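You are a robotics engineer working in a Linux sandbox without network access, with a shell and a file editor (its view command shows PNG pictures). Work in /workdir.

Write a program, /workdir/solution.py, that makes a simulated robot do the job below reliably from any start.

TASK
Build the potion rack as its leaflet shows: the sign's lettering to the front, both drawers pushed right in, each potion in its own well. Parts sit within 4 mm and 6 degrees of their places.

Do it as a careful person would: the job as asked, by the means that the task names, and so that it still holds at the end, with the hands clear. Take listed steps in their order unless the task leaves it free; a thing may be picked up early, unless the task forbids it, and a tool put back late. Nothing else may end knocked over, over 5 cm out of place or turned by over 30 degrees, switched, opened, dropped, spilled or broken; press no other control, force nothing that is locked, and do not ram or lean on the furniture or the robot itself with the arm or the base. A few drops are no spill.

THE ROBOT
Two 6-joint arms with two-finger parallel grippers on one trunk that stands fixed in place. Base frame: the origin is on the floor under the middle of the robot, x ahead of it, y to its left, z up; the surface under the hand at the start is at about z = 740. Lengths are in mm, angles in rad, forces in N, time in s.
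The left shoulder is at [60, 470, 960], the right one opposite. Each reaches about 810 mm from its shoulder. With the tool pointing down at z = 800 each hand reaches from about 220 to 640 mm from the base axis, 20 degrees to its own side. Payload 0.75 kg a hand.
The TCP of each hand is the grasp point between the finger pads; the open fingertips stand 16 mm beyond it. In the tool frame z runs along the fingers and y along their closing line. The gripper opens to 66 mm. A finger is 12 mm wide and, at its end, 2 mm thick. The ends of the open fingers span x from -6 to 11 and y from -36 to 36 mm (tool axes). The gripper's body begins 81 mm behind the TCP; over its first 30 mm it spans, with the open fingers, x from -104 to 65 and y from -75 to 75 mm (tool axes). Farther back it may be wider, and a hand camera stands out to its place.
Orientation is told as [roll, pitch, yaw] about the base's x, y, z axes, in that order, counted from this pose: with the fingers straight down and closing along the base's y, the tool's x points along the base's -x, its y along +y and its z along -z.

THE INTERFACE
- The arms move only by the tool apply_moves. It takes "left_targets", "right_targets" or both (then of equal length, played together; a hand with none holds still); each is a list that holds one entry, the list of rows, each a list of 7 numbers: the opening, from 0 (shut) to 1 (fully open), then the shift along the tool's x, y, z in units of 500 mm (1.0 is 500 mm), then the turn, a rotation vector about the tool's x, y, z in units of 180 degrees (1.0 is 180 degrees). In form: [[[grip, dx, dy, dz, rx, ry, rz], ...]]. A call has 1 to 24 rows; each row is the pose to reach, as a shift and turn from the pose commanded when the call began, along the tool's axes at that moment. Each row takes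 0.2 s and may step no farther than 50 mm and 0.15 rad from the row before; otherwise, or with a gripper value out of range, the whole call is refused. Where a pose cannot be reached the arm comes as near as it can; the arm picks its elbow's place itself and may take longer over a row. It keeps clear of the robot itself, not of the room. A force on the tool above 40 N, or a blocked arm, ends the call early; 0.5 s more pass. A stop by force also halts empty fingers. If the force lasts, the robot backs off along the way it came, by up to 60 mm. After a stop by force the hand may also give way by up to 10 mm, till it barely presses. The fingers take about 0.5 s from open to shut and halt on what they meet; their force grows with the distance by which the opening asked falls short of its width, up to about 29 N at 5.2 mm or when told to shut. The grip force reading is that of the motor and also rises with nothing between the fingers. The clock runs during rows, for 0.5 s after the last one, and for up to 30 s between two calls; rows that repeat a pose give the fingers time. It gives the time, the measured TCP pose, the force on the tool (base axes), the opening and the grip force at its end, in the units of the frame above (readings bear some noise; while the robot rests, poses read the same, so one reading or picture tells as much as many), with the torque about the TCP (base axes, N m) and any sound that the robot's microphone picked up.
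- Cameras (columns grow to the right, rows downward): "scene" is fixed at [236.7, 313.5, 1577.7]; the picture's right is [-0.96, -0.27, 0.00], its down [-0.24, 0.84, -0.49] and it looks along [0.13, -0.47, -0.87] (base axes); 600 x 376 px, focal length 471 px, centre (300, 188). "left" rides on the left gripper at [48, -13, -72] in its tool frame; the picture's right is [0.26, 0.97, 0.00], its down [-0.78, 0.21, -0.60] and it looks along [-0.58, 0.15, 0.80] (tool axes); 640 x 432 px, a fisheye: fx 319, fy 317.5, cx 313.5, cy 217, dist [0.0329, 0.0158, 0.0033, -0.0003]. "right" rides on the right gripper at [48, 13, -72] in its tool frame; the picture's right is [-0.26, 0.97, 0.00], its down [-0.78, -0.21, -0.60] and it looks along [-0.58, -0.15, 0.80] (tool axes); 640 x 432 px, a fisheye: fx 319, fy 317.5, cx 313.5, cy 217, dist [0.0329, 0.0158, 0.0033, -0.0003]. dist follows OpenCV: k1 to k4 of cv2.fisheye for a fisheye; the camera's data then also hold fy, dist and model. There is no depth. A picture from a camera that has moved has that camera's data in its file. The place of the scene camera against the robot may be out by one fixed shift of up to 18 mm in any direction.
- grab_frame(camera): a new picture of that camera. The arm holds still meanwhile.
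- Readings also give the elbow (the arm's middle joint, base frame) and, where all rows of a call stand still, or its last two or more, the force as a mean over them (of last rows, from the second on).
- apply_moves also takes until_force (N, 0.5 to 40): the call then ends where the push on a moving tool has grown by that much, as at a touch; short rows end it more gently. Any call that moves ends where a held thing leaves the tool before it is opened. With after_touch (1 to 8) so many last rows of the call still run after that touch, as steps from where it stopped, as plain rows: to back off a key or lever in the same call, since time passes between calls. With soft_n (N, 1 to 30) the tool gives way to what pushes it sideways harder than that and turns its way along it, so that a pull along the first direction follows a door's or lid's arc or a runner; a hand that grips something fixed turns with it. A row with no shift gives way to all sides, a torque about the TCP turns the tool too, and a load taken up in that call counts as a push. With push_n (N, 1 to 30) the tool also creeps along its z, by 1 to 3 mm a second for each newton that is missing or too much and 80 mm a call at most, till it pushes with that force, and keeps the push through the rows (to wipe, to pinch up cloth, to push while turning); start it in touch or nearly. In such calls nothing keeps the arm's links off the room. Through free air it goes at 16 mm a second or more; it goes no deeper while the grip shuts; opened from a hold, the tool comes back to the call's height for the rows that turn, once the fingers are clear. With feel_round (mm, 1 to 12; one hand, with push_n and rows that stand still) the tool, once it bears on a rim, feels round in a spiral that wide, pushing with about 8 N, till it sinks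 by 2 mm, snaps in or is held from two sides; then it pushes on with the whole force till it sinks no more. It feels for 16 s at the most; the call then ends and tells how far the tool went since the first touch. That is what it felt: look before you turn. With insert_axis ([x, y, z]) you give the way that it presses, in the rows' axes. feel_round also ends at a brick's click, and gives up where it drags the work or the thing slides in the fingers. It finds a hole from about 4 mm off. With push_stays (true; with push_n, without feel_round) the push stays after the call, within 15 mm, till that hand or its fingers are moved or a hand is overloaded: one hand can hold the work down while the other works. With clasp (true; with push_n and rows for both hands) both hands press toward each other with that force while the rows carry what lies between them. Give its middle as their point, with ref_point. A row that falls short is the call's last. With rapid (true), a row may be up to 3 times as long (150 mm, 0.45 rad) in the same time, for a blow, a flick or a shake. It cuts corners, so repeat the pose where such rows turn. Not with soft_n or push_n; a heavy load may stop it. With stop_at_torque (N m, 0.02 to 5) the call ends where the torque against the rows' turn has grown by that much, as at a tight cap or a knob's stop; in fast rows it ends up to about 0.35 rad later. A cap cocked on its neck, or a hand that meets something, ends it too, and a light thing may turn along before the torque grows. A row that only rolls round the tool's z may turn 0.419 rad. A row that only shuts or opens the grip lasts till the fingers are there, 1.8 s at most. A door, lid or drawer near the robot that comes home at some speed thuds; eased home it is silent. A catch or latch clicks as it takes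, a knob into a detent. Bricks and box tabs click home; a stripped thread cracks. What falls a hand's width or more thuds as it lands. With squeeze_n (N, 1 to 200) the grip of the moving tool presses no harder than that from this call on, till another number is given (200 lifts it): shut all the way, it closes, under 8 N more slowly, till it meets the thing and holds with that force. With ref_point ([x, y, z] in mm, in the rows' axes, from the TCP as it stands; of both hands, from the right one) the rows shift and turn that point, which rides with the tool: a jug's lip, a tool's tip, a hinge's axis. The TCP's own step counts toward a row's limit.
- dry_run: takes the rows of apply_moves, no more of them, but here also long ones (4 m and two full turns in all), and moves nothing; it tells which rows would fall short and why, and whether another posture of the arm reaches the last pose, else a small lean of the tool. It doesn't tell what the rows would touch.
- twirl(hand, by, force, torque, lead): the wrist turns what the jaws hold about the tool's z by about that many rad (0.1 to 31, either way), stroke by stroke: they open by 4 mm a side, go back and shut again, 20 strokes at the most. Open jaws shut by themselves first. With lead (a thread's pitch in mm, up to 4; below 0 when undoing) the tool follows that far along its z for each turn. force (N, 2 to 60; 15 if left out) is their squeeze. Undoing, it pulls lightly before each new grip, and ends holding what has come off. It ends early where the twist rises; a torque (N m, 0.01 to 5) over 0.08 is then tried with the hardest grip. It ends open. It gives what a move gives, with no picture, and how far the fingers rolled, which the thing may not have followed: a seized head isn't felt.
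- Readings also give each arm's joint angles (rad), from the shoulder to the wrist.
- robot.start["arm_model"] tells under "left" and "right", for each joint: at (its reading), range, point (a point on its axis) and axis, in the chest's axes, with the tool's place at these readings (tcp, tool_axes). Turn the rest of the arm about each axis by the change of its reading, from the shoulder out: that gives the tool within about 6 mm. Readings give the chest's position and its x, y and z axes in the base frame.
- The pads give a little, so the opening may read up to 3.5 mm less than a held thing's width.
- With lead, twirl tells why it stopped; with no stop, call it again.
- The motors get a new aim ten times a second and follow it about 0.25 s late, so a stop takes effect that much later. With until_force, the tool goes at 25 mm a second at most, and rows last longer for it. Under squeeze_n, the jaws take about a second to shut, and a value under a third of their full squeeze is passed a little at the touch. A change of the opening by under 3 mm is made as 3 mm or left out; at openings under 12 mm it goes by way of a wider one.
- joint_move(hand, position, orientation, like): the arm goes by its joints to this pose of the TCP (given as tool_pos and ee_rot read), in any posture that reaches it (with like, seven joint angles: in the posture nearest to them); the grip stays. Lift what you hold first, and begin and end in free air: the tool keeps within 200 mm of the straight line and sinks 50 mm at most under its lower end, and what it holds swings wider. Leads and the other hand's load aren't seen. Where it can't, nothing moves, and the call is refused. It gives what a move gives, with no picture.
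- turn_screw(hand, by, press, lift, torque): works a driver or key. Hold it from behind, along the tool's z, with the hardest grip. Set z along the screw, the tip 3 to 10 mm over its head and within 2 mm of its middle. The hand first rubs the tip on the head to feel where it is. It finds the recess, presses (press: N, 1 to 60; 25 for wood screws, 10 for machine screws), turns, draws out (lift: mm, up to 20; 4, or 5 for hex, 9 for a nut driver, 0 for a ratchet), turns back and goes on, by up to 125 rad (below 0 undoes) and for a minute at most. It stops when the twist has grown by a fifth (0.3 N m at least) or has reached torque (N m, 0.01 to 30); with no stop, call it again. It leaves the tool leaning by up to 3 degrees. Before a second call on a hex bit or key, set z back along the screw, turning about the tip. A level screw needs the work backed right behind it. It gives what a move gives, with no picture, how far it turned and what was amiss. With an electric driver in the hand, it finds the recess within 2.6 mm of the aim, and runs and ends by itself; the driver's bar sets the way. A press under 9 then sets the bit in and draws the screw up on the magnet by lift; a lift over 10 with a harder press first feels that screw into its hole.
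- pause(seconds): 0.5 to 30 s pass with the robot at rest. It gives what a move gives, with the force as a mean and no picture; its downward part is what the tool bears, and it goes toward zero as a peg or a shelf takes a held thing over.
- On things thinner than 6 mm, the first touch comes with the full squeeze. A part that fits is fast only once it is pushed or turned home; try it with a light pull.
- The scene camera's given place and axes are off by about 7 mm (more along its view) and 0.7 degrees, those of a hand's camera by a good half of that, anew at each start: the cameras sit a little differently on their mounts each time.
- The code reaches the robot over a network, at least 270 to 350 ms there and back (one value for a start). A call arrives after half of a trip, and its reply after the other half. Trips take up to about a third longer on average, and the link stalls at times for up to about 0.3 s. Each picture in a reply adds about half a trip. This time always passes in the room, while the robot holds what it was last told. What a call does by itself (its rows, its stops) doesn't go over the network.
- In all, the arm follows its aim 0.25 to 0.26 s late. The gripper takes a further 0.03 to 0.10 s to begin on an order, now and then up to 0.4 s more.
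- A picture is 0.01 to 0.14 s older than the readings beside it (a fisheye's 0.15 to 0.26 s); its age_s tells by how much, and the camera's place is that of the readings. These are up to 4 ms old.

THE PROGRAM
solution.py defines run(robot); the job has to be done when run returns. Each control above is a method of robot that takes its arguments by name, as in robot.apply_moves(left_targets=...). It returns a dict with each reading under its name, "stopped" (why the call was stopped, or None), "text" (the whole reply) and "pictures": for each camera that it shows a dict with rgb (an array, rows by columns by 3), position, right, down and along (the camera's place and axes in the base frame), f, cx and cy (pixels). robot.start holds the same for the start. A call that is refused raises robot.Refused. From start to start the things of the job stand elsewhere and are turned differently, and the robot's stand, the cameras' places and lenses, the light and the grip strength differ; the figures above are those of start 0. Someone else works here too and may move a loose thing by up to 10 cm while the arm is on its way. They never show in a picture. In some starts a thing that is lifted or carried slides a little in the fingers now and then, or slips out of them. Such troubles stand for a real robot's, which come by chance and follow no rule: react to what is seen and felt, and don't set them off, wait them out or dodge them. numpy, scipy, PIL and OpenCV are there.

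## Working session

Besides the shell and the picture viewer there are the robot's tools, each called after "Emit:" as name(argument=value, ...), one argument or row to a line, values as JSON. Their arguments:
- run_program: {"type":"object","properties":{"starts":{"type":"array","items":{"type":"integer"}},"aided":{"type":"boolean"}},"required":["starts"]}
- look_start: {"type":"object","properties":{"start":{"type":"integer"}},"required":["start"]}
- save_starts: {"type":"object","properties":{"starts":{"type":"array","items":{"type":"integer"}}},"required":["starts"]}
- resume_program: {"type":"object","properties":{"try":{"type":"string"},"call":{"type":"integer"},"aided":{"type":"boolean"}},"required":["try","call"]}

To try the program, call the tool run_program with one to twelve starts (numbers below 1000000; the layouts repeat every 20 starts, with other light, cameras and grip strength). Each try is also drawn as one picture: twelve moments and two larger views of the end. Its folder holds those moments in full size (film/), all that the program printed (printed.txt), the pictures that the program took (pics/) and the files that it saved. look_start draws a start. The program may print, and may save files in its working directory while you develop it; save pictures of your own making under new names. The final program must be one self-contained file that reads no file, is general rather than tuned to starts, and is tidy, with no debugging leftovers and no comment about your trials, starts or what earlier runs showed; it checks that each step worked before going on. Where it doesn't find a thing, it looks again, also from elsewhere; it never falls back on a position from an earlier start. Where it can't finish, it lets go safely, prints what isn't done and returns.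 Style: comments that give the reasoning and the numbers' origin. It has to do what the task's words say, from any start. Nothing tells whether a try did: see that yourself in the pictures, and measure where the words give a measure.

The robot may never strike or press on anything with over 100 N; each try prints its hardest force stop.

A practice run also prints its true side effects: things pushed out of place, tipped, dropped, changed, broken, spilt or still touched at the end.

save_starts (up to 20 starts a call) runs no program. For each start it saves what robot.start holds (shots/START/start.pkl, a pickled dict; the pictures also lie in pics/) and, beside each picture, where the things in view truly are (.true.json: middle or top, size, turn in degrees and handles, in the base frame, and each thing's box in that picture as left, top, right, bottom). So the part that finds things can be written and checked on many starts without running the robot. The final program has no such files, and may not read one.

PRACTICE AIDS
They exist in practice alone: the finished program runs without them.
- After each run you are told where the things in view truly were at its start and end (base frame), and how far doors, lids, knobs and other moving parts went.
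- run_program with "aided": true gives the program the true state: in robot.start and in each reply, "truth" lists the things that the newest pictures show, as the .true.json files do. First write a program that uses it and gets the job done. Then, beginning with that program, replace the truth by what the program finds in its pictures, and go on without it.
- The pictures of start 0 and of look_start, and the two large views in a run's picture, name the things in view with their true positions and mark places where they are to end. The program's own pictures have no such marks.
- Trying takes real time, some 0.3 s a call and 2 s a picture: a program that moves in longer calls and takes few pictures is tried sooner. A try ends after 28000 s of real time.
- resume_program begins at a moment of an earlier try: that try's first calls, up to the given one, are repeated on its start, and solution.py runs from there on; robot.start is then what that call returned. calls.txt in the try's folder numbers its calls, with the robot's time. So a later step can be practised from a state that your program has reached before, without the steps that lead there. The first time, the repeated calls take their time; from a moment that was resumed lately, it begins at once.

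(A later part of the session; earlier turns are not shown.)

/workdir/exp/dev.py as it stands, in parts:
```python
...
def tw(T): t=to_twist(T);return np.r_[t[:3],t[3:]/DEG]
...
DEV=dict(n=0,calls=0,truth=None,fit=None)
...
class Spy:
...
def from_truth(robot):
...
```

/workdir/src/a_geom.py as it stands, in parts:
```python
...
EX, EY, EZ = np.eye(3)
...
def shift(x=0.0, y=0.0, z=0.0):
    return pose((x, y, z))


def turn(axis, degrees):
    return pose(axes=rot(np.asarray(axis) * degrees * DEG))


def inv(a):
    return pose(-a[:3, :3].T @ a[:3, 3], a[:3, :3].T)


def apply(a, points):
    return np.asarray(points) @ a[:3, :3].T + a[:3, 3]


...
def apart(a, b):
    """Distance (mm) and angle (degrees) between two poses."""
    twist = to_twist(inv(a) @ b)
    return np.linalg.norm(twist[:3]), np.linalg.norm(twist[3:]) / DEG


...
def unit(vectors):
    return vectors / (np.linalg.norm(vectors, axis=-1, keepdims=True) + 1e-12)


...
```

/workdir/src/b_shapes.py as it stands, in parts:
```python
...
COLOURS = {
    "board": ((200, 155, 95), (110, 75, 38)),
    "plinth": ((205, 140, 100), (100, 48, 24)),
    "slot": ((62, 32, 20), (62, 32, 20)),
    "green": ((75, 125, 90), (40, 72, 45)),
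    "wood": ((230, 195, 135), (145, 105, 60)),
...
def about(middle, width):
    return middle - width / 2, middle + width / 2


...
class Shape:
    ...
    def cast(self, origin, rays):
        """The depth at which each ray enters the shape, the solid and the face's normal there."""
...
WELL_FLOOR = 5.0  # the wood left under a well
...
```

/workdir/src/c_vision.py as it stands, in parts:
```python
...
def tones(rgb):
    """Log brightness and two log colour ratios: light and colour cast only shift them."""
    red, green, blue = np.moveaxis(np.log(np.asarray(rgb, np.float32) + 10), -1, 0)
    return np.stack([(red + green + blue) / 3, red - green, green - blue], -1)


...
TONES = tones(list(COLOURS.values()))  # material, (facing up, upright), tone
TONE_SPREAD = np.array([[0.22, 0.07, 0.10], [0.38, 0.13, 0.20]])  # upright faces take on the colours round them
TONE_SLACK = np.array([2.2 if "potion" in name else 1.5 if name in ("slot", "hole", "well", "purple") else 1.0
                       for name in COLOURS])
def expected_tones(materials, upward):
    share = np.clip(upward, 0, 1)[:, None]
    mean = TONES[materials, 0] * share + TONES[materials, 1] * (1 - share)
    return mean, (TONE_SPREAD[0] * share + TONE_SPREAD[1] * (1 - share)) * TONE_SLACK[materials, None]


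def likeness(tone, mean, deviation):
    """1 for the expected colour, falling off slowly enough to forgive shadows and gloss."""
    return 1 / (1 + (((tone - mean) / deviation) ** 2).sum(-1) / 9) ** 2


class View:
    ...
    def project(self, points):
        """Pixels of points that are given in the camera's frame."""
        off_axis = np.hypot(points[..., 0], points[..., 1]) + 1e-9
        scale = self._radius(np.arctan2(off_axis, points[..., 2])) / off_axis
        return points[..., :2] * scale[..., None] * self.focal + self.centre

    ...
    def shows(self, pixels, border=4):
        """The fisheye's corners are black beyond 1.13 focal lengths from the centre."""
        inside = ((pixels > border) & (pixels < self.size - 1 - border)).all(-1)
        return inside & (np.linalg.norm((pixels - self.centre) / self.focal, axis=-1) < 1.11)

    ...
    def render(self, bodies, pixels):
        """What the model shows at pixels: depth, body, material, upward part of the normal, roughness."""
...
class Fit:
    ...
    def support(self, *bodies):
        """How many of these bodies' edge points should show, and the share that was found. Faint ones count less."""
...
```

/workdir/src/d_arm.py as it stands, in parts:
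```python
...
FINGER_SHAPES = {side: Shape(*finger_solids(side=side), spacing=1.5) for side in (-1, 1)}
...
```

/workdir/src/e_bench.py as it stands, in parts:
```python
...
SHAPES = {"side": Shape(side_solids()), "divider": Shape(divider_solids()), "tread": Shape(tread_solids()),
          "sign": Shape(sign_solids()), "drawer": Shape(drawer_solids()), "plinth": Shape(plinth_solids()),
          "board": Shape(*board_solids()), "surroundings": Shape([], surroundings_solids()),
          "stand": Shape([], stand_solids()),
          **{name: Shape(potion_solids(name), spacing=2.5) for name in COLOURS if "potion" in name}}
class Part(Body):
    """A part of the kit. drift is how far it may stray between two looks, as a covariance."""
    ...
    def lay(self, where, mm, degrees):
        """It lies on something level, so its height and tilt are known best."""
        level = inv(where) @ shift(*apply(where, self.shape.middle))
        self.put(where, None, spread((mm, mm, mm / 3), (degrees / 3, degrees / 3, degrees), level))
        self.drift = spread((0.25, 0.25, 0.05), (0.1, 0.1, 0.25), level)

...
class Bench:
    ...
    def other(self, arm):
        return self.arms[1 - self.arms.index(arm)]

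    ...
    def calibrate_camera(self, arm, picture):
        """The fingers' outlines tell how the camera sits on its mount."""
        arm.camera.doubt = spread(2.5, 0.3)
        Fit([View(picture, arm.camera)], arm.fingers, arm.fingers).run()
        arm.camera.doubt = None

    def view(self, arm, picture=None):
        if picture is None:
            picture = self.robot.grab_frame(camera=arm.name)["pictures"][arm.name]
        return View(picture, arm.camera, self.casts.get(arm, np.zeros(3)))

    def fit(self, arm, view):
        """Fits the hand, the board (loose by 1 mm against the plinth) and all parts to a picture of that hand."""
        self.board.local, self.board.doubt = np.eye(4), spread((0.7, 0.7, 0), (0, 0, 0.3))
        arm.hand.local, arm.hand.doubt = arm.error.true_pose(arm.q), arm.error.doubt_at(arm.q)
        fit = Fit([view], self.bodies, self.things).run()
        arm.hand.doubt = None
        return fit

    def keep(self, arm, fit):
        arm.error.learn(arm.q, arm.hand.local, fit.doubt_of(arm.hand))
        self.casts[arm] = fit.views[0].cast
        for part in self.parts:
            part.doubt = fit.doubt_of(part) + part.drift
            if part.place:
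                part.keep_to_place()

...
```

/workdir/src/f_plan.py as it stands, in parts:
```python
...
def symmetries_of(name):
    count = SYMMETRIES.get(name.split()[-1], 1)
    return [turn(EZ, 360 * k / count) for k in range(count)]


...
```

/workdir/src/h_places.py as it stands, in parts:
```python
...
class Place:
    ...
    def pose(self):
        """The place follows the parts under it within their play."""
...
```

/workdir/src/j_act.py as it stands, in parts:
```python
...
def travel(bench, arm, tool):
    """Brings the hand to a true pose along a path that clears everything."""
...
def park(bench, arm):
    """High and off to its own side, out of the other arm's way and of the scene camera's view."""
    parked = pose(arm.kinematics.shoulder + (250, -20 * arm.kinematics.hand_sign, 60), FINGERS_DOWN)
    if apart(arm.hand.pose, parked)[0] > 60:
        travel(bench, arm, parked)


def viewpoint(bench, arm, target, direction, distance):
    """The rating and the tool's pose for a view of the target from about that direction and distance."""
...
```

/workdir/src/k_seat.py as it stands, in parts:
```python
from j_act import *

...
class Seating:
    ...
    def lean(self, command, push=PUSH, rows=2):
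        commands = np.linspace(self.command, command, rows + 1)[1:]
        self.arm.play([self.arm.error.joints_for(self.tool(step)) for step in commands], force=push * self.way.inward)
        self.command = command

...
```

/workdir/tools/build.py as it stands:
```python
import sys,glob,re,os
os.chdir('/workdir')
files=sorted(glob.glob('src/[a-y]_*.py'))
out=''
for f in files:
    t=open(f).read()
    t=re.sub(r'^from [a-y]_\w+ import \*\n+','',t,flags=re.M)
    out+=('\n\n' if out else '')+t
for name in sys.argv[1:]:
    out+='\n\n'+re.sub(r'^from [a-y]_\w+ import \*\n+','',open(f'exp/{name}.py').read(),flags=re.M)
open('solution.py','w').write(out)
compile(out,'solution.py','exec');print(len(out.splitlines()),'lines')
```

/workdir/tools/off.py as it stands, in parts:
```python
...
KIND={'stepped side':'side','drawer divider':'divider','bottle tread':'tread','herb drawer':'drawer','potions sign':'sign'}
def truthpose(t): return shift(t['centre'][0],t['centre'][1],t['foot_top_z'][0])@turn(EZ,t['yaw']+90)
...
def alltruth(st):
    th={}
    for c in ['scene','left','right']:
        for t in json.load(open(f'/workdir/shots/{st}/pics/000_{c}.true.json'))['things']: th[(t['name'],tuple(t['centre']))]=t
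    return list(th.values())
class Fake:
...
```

View /workdir/runs/021_start7/film.png

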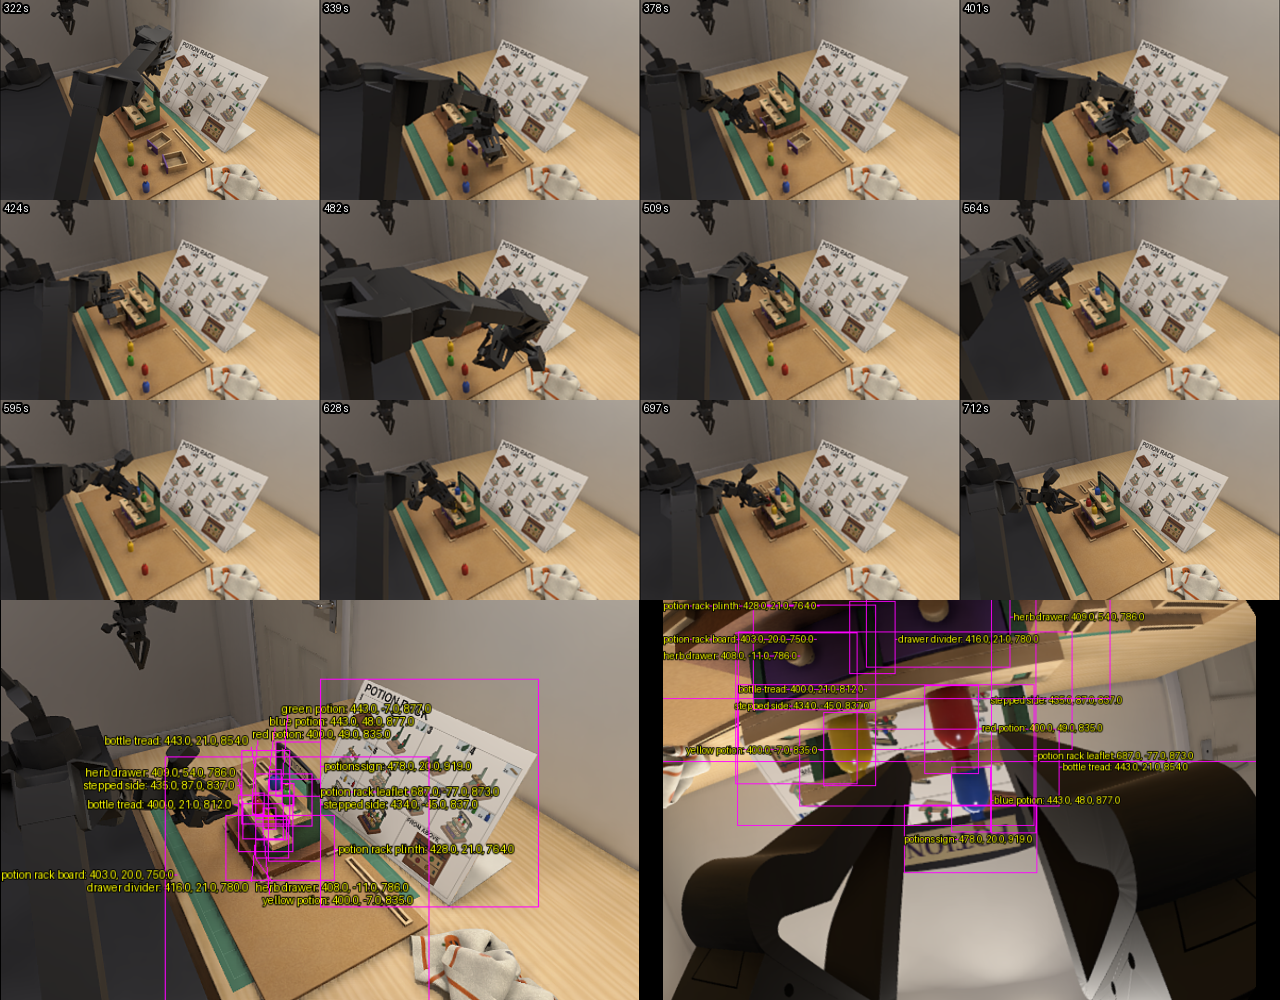

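```bash
cd /workdir
mv src/j_act.py src/i_act.py; sed -i 's/^from j_act import/from j_find import/' src/k_seat.py
cat > src/j_find.py <<'E'
from i_act import *

# ----------------------------------------------------------------------------
# Finding things that may be anywhere
# ----------------------------------------------------------------------------

# The turns that put each kind of part on its other resting faces.
ON_SIDE, ON_OTHER_SIDE, ON_BACK, ON_FRONT, ON_HEAD = (turn(*how) for how in ((EX, 90), (EX, -90), (EY, 90), (EY, -90), (EY, 180)))
TUMBLES = {"side": [ON_SIDE, ON_OTHER_SIDE], "divider": [ON_SIDE], "tread": [ON_HEAD, ON_BACK], "sign": [ON_BACK, ON_FRONT],
           "drawer": [ON_SIDE, ON_OTHER_SIDE, ON_BACK, ON_HEAD], "potion": [ON_SIDE]}


@functools.lru_cache(None)
def skin_of(name):
    """Points all over a shape's surface, as rays from all sides meet it, with their normals and materials."""
    shape, random, found = SHAPES[name], np.random.default_rng(0), []
    for eye in shape.middle + 2000 * unit(random.normal(size=(80, 3))):
        rays = unit(shape.middle + random.uniform(-1, 1, (80, 3)) * shape.radius - eye)
        depth, solid, normal = shape.cast(eye, rays)
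        found.append(np.column_stack([eye + rays * np.minimum(depth, 1e6)[:, None], normal, shape.materials[solid]])[depth < np.inf])
    found = random.permutation(np.vstack(found))[:160]
    return found[:, :3], found[:, 3:6], found[:, 6].astype(int)


class Search:
    """Finds a thing in one picture: its colours suggest poses, and its edges decide among them.

    A guess is a row of: resting face, x and y of the middle, yaw, and two angles of lean.
    """

    STRIDE = 2  # px

    def __init__(self, view, known, board_level):
        self.view, self.known, self.random = view, known, np.random.default_rng(0)
        coarse = view.rgb[::self.STRIDE, ::self.STRIDE]
        self.width = coarse.shape[1]
        pixels = self.STRIDE * np.indices(coarse.shape[:2])[::-1].reshape(2, -1).T.astype(float)
        self.rays, self.tone = view.rays(pixels), tones(coarse).reshape(-1, 3) - view.cast

        # A pixel speaks for a part as far as it fits that part better than what else could be there:
        # a known thing, or else the colour that prevails round about.
        self.depth, _, material, upward, _ = view.render(known, pixels)
        mean, deviation = expected_tones(material, upward)
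        prevailing = tones(cv2.medianBlur(np.clip(coarse, 0, 255).astype(np.uint8), 61)).reshape(-1, 3) - view.cast
        mean[material < 0], deviation[material < 0] = prevailing[material < 0], TONE_SPREAD[0]
        self.explained = np.where(view.shows(pixels), np.maximum(likeness(self.tone, mean, deviation), 0.3), 1)

        # The heights of the broad surfaces on which a part could have come to rest, on a 5 mm grid.
        grid = np.stack([*np.mgrid[0:800:5, -700:700:5], np.full((160, 280), board_level - 9)], -1).reshape(-1, 3)
        eye, heights = np.array([400, 0, 1e4]), grid[:, 2].astype(float)
        for body in known:
            if not body.shape.is_rough.all() and body.shape not in FINGER_SHAPES.values():
                reach = body.shape.cast(apply(inv(body.pose), eye), unit(grid - eye) @ body.pose[:3, :3])[0]
                heights = np.maximum(heights, eye[2] + reach * unit(grid - eye)[:, 2])
        self.levels = cv2.morphologyEx(heights.reshape(160, 280), cv2.MORPH_OPEN, np.ones((6, 6)))

    def _poses(self, shape, rests, guesses):
        axes = Rotation.from_euler("zxy", guesses[:, 3:]).as_matrix() @ rests[guesses[:, 0].astype(int)]
        cells = np.clip((guesses[:, 1:3] + (0, 700)) / 5 + 0.5, 0, (159, 279)).astype(int)
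        lowest = (axes[:, 2] @ (shape.corners - shape.middle).T).min(1)
        return axes, np.column_stack([guesses[:, 1:3], self.levels[cells[:, 0], cells[:, 1]] - lowest]) - axes @ shape.middle

    def _rate(self, name, evidence, axes, origins):
        """The evidence that each pose would account for, and the share of the thing that would be in sight."""
        points, normals, materials = skin_of(name)
        eye = self.view.camera.pose
        sight = points @ axes.transpose(0, 2, 1) + (origins - eye[:3, 3])[:, None]
        normals = normals @ axes.transpose(0, 2, 1)
        distance = np.linalg.norm(sight, axis=2)
        area = np.maximum(-(sight * normals).sum(2), 0) / distance ** 3
        pixels = self.view.project(sight @ eye[:3, :3])
        shown = self.view.shows(pixels)
        index = (pixels * shown[..., None] / self.STRIDE + 0.5).astype(int) @ (1, self.width)
        shown &= distance < self.depth[index] + 10
        value = evidence[materials, (normals[..., 2] < 0.7).astype(int), index]
        return (area * shown * value).sum(1), (area * shown).sum(1) / area.sum(1)

    def suggestions(self, name, rests, lean=0.0, extra=()):
        """Breeds poses that cover the pixels which speak for the thing. Gives the best few that differ."""
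        shape, (points, _, materials), random = SHAPES[name], skin_of(name), self.random
        rests = np.array(rests)[:, :3, :3]
        evidence = np.zeros((len(COLOURS), 2, len(self.tone)), np.float32)
        for material, facing in itertools.product(np.unique(materials), (0, 1)):
            evidence[material, facing] = likeness(self.tone, TONES[material, facing], TONE_SPREAD[facing] * TONE_SLACK[material]) - self.explained

        # Each first guess puts some point of the thing on some promising pixel.
        promise = np.maximum(evidence.max((0, 1)), 0).astype(float) ** 3 * (self.rays[:, 2] < -0.2) + 1e-12
        count = 3000 * len(rests)
        rays, eye = self.rays[random.choice(len(promise), count, p=promise / promise.sum())], self.view.camera.pose[:3, 3]
        guesses = np.column_stack([random.integers(len(rests), size=count), np.zeros((count, 2)),
                                   random.uniform(-np.pi, np.pi, count), random.normal(0, lean, (count, 2))])
        points = points[random.integers(len(points), size=count), :, None]
        for _ in range(3):
            axes, origins = self._poses(shape, rests, guesses)
            at = origins + (axes @ points)[..., 0]
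            guesses[:, 1:3] += (eye + rays * (at[:, 2:] - eye[2]) / np.minimum(rays[:, 2:], -0.2) - at)[:, :2]
        guesses = np.vstack([guesses, *extra])

        for scale in 1, 0.7, 0.5, 0.3, 0.2, 0.1, 0:
            axes, origins = self._poses(shape, rests, guesses)
            values, shares = self._rate(name, evidence, axes, origins)
            order = np.argsort(-values)
            niches = np.round(guesses[order, :4] / (1, 15 + shape.radius / 2, 15 + shape.radius / 2, 0.8))
            best = order[np.sort(np.unique(niches, axis=0, return_index=True)[1])[:60]]
            steps = random.normal(0, (0, shape.radius / 6, shape.radius / 6, 0.25, lean / 2, lean / 2), (25, len(best), 6))
            guesses = (guesses[best] + steps * scale * (np.arange(25) > 0)[:, None, None]).reshape(-1, 6)

        kept = []
        for k in best:
            where = pose(origins[k], axes[k])
            if values[k] > max(0.4 * values[best[0]], 0) and shares[k] > 0.5 and not any(alike(name, where, other) for other in kept):
                kept.append(where)
        return kept[:6]


def alike(name, a, b):
    middle = SHAPES[name].middle
    turned = min(apart(a @ twin, b)[1] for twin in symmetries_of(name))
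    return np.linalg.norm(apply(a, middle) - apply(b, middle)) < 8 and turned < 15
E
cat > tmp/det.py <<'E'
from off import *
from dv import draw,grid
def setup(st):
    b=Bench(Fake(st));T=alltruth(st);parts=[]
    for t in T:
        n=KIND.get(t['name'],t['name'])
        if n=='potion rack plinth': b.plinth.local=truthpose(t)
        elif n in SHAPES: p=Part(n);p.lay(truthpose(t),.3,.3);parts.append(p)
    if not any(p.name=='divider' for p in parts): p=Part('divider');p.lay(b.plinth.pose@shift(60,148,0),.5,.5);parts.append(p)
    b.parts=parts;return b
if __name__=='__main__':
  for st in map(int,sys.argv[1:]):
    b=setup(st);parts=b.parts
    for a in b.arms:
        pic=b.robot.start['pictures'][a.name];b.parts=parts
        b.calibrate_camera(a,pic);v=b.view(a,pic);f=b.fit(a,v);b.keep(a,f)
        vis=[p for p in parts if f.support(p)[0]>=12];print(st,a.name,'cast',v.cast*10,f.support(*b.things))
        b.parts=[];t=time.time();S=Search(v,b.bodies,b.plinth.pose[2,3]);print('  init %.1f'%(time.time()-t))
        for n in dict.fromkeys(p.name for p in vis):
            t=time.time();sug=S.suggestions(n,[np.eye(4)]);m=SHAPES[n].middle
            for p in vis:
                if p.name==n:
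                    d=[(np.linalg.norm(apply(w,m)-apply(p.pose,m)),min(apart(w@tw_,p.pose)[1] for tw_ in symmetries_of(n))) for w in sug]
                    k=int(np.argmin([x+y for x,y in d])) if d else None
                    print(f'   {n:14s} n={f.support(p)[0]:3d} {time.time()-t:.1f}s rank {k}/{len(sug)}',np.array(d[k]) if d else '')
E
./py tmp/det.py 0 7 18
```

```text
0 left cast [-0.87 -0.01 -0.66] (805, np.float64(0.924418659805291))
  init 0.3
   side           n=151 0.5s rank 0/6 [ 9.71 14.36]
   side           n=152 0.5s rank 4/6 [ 33.67 140.91]
   tread          n=132 0.5s rank 0/5 [1.58 0.06]
0 right cast [-0.61  0.33 -0.56] (1051, np.float64(0.9541982978960218))
  init 0.2
   tread          n=135 0.5s rank 5/6 [44.92  1.39]
   tread          n=107 0.5s rank 0/6 [0.73 0.36]
   drawer         n= 82 0.5s rank 0/6 [252.11  61.6 ]
   drawer         n= 83 0.5s rank 2/6 [281.5  83.7]
   side           n= 13 0.5s rank 2/6 [398.63   2.01]
   sign           n= 91 0.3s rank 0/6 [166.05  34.04]
   red potion     n= 40 0.3s rank 0/1 [0.5 6.8]
   yellow potion  n= 24 0.4s rank 0/1 [1.01 4.81]
   blue potion    n= 59 0.6s rank 0/2 [1.47 1.46]
   green potion   n= 37 0.5s rank 0/1 [0.73 4.55]
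7 left cast [ 0.41 -0.04 -0.86] (745, np.float64(0.8994346687123914))
  init 0.2
   side           n=163 0.5s rank 0/5 [4.88 7.13]
   side           n=100 0.5s rank 3/5 [55.   41.66]
   tread          n=102 0.4s rank 0/3 [1.85 0.4 ]
   divider        n= 34 0.5s rank 5/6 [115.44  75.8 ]
   sign           n= 27 0.5s rank 3/6 [ 91.61 106.16]
7 right cast [ 0.48 -0.26 -0.99] (1030, np.float64(0.9643277787176951))
  init 0.2
   tread          n=146 0.4s rank 0/6 [0.72 0.66]
   tread          n=118 0.4s rank 1/6 [0.87 0.4 ]
   drawer         n= 53 0.5s rank 2/6 [15.51 41.9 ]
   sign           n=119 0.6s rank 0/6 [2.91 0.53]
   red potion     n= 47 0.5s rank 0/1 [0.51 0.84]
   yellow potion  n= 42 0.5s rank 0/1 [1.27 2.97]
   blue potion    n= 60 0.5s rank 0/1 [1.44 5.77]
   green potion   n= 47 0.4s rank 0/1 [2.02 2.17]
18 left cast [ 0.48 -0.13 -0.53] (658, np.float64(0.8932318080770133))
  init 0.3
   side           n=167 0.6s rank 3/6 [ 7.19 24.12]
   side           n=134 0.6s rank 4/6 [8.16 0.54]
   tread          n=133 0.3s rank 0/6 [0.85 0.93]
   tread          n= 26 0.3s rank 1/6 [197.24   1.33]
18 right cast [-0.02 -0.23 -0.26] (1004, np.float64(0.9575367621381665))
  init 0.2
   tread          n=100 0.5s rank 1/3 [189.15   1.1 ]
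   tread          n=104 0.5s rank 0/3 [0.73 1.49]
   drawer         n= 41 0.6s rank 2/6 [ 2.33 10.28]
   drawer         n= 24 0.6s rank 2/6 [94.13 35.23]
   divider        n= 19 0.5s rank 4/6 [255.98  64.84]
   sign           n= 87 0.5s rank 0/6 [204.2   22.16]
   red potion     n= 42 0.5s rank 0/1 [0.96 6.37]
   yellow potion  n= 31 0.4s rank 0/2 [1.07 1.76]
   blue potion    n= 58 0.5s rank 0/2 [0.7  3.97]
   green potion   n= 38 0.5s rank 0/1 [1.38 2.25]
```

```bash
cd /workdir; cat > exp/survey.py <<'E'
def run(robot):
    robot=Spy(robot);b=from_truth(robot);out=[];T=robot.start['truth']
    for a in b.arms: park(b,a)
    r=robot.grab_frame(camera='scene');out.append(('scene',r['pictures']['scene'],None,None))
    L,R=b.arms
    for a,t,d,dist in ((L,(0,200,30),(0.5,0,-1),330),(L,(0,200,30),(0.3,-0.6,-1),330),(L,(-100,60,0),(0,0,-1),330),(R,(-10,-220,0),(0.5,0,-1),320),(R,(-10,-220,0),(0.2,0.6,-1),320),(R,(-100,-60,0),(0,0,-1),330)):
        park(b,b.other(a))
        flaw,tool=viewpoint(b,a,apply(b.plinth.pose,t),d,dist)
        if tool is None: print('no view',t,d);continue
        travel(b,a,tool);pic=robot.grab_frame(camera=a.name)['pictures'][a.name];T=T+DEV['truth']
        read=a.read.copy();f=b.fit(a,b.view(a,pic));b.keep(a,f);print(a.name,t,d,round(flaw,1),f.support(*b.things),tw(inv(read)@a.hand.pose))
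        out.append((a.name,pic,dict(DEV['reply'],pictures=None),(a.hand.pose,a.camera.local,b.casts[a])))
    pickle.dump((out,list({(t['name'],tuple(t['centre'])):t for t in T}.values()),robot.start),open('survey.pkl','wb'))
E
./py tools/build.py dev survey
```

```text
2002 lines
```

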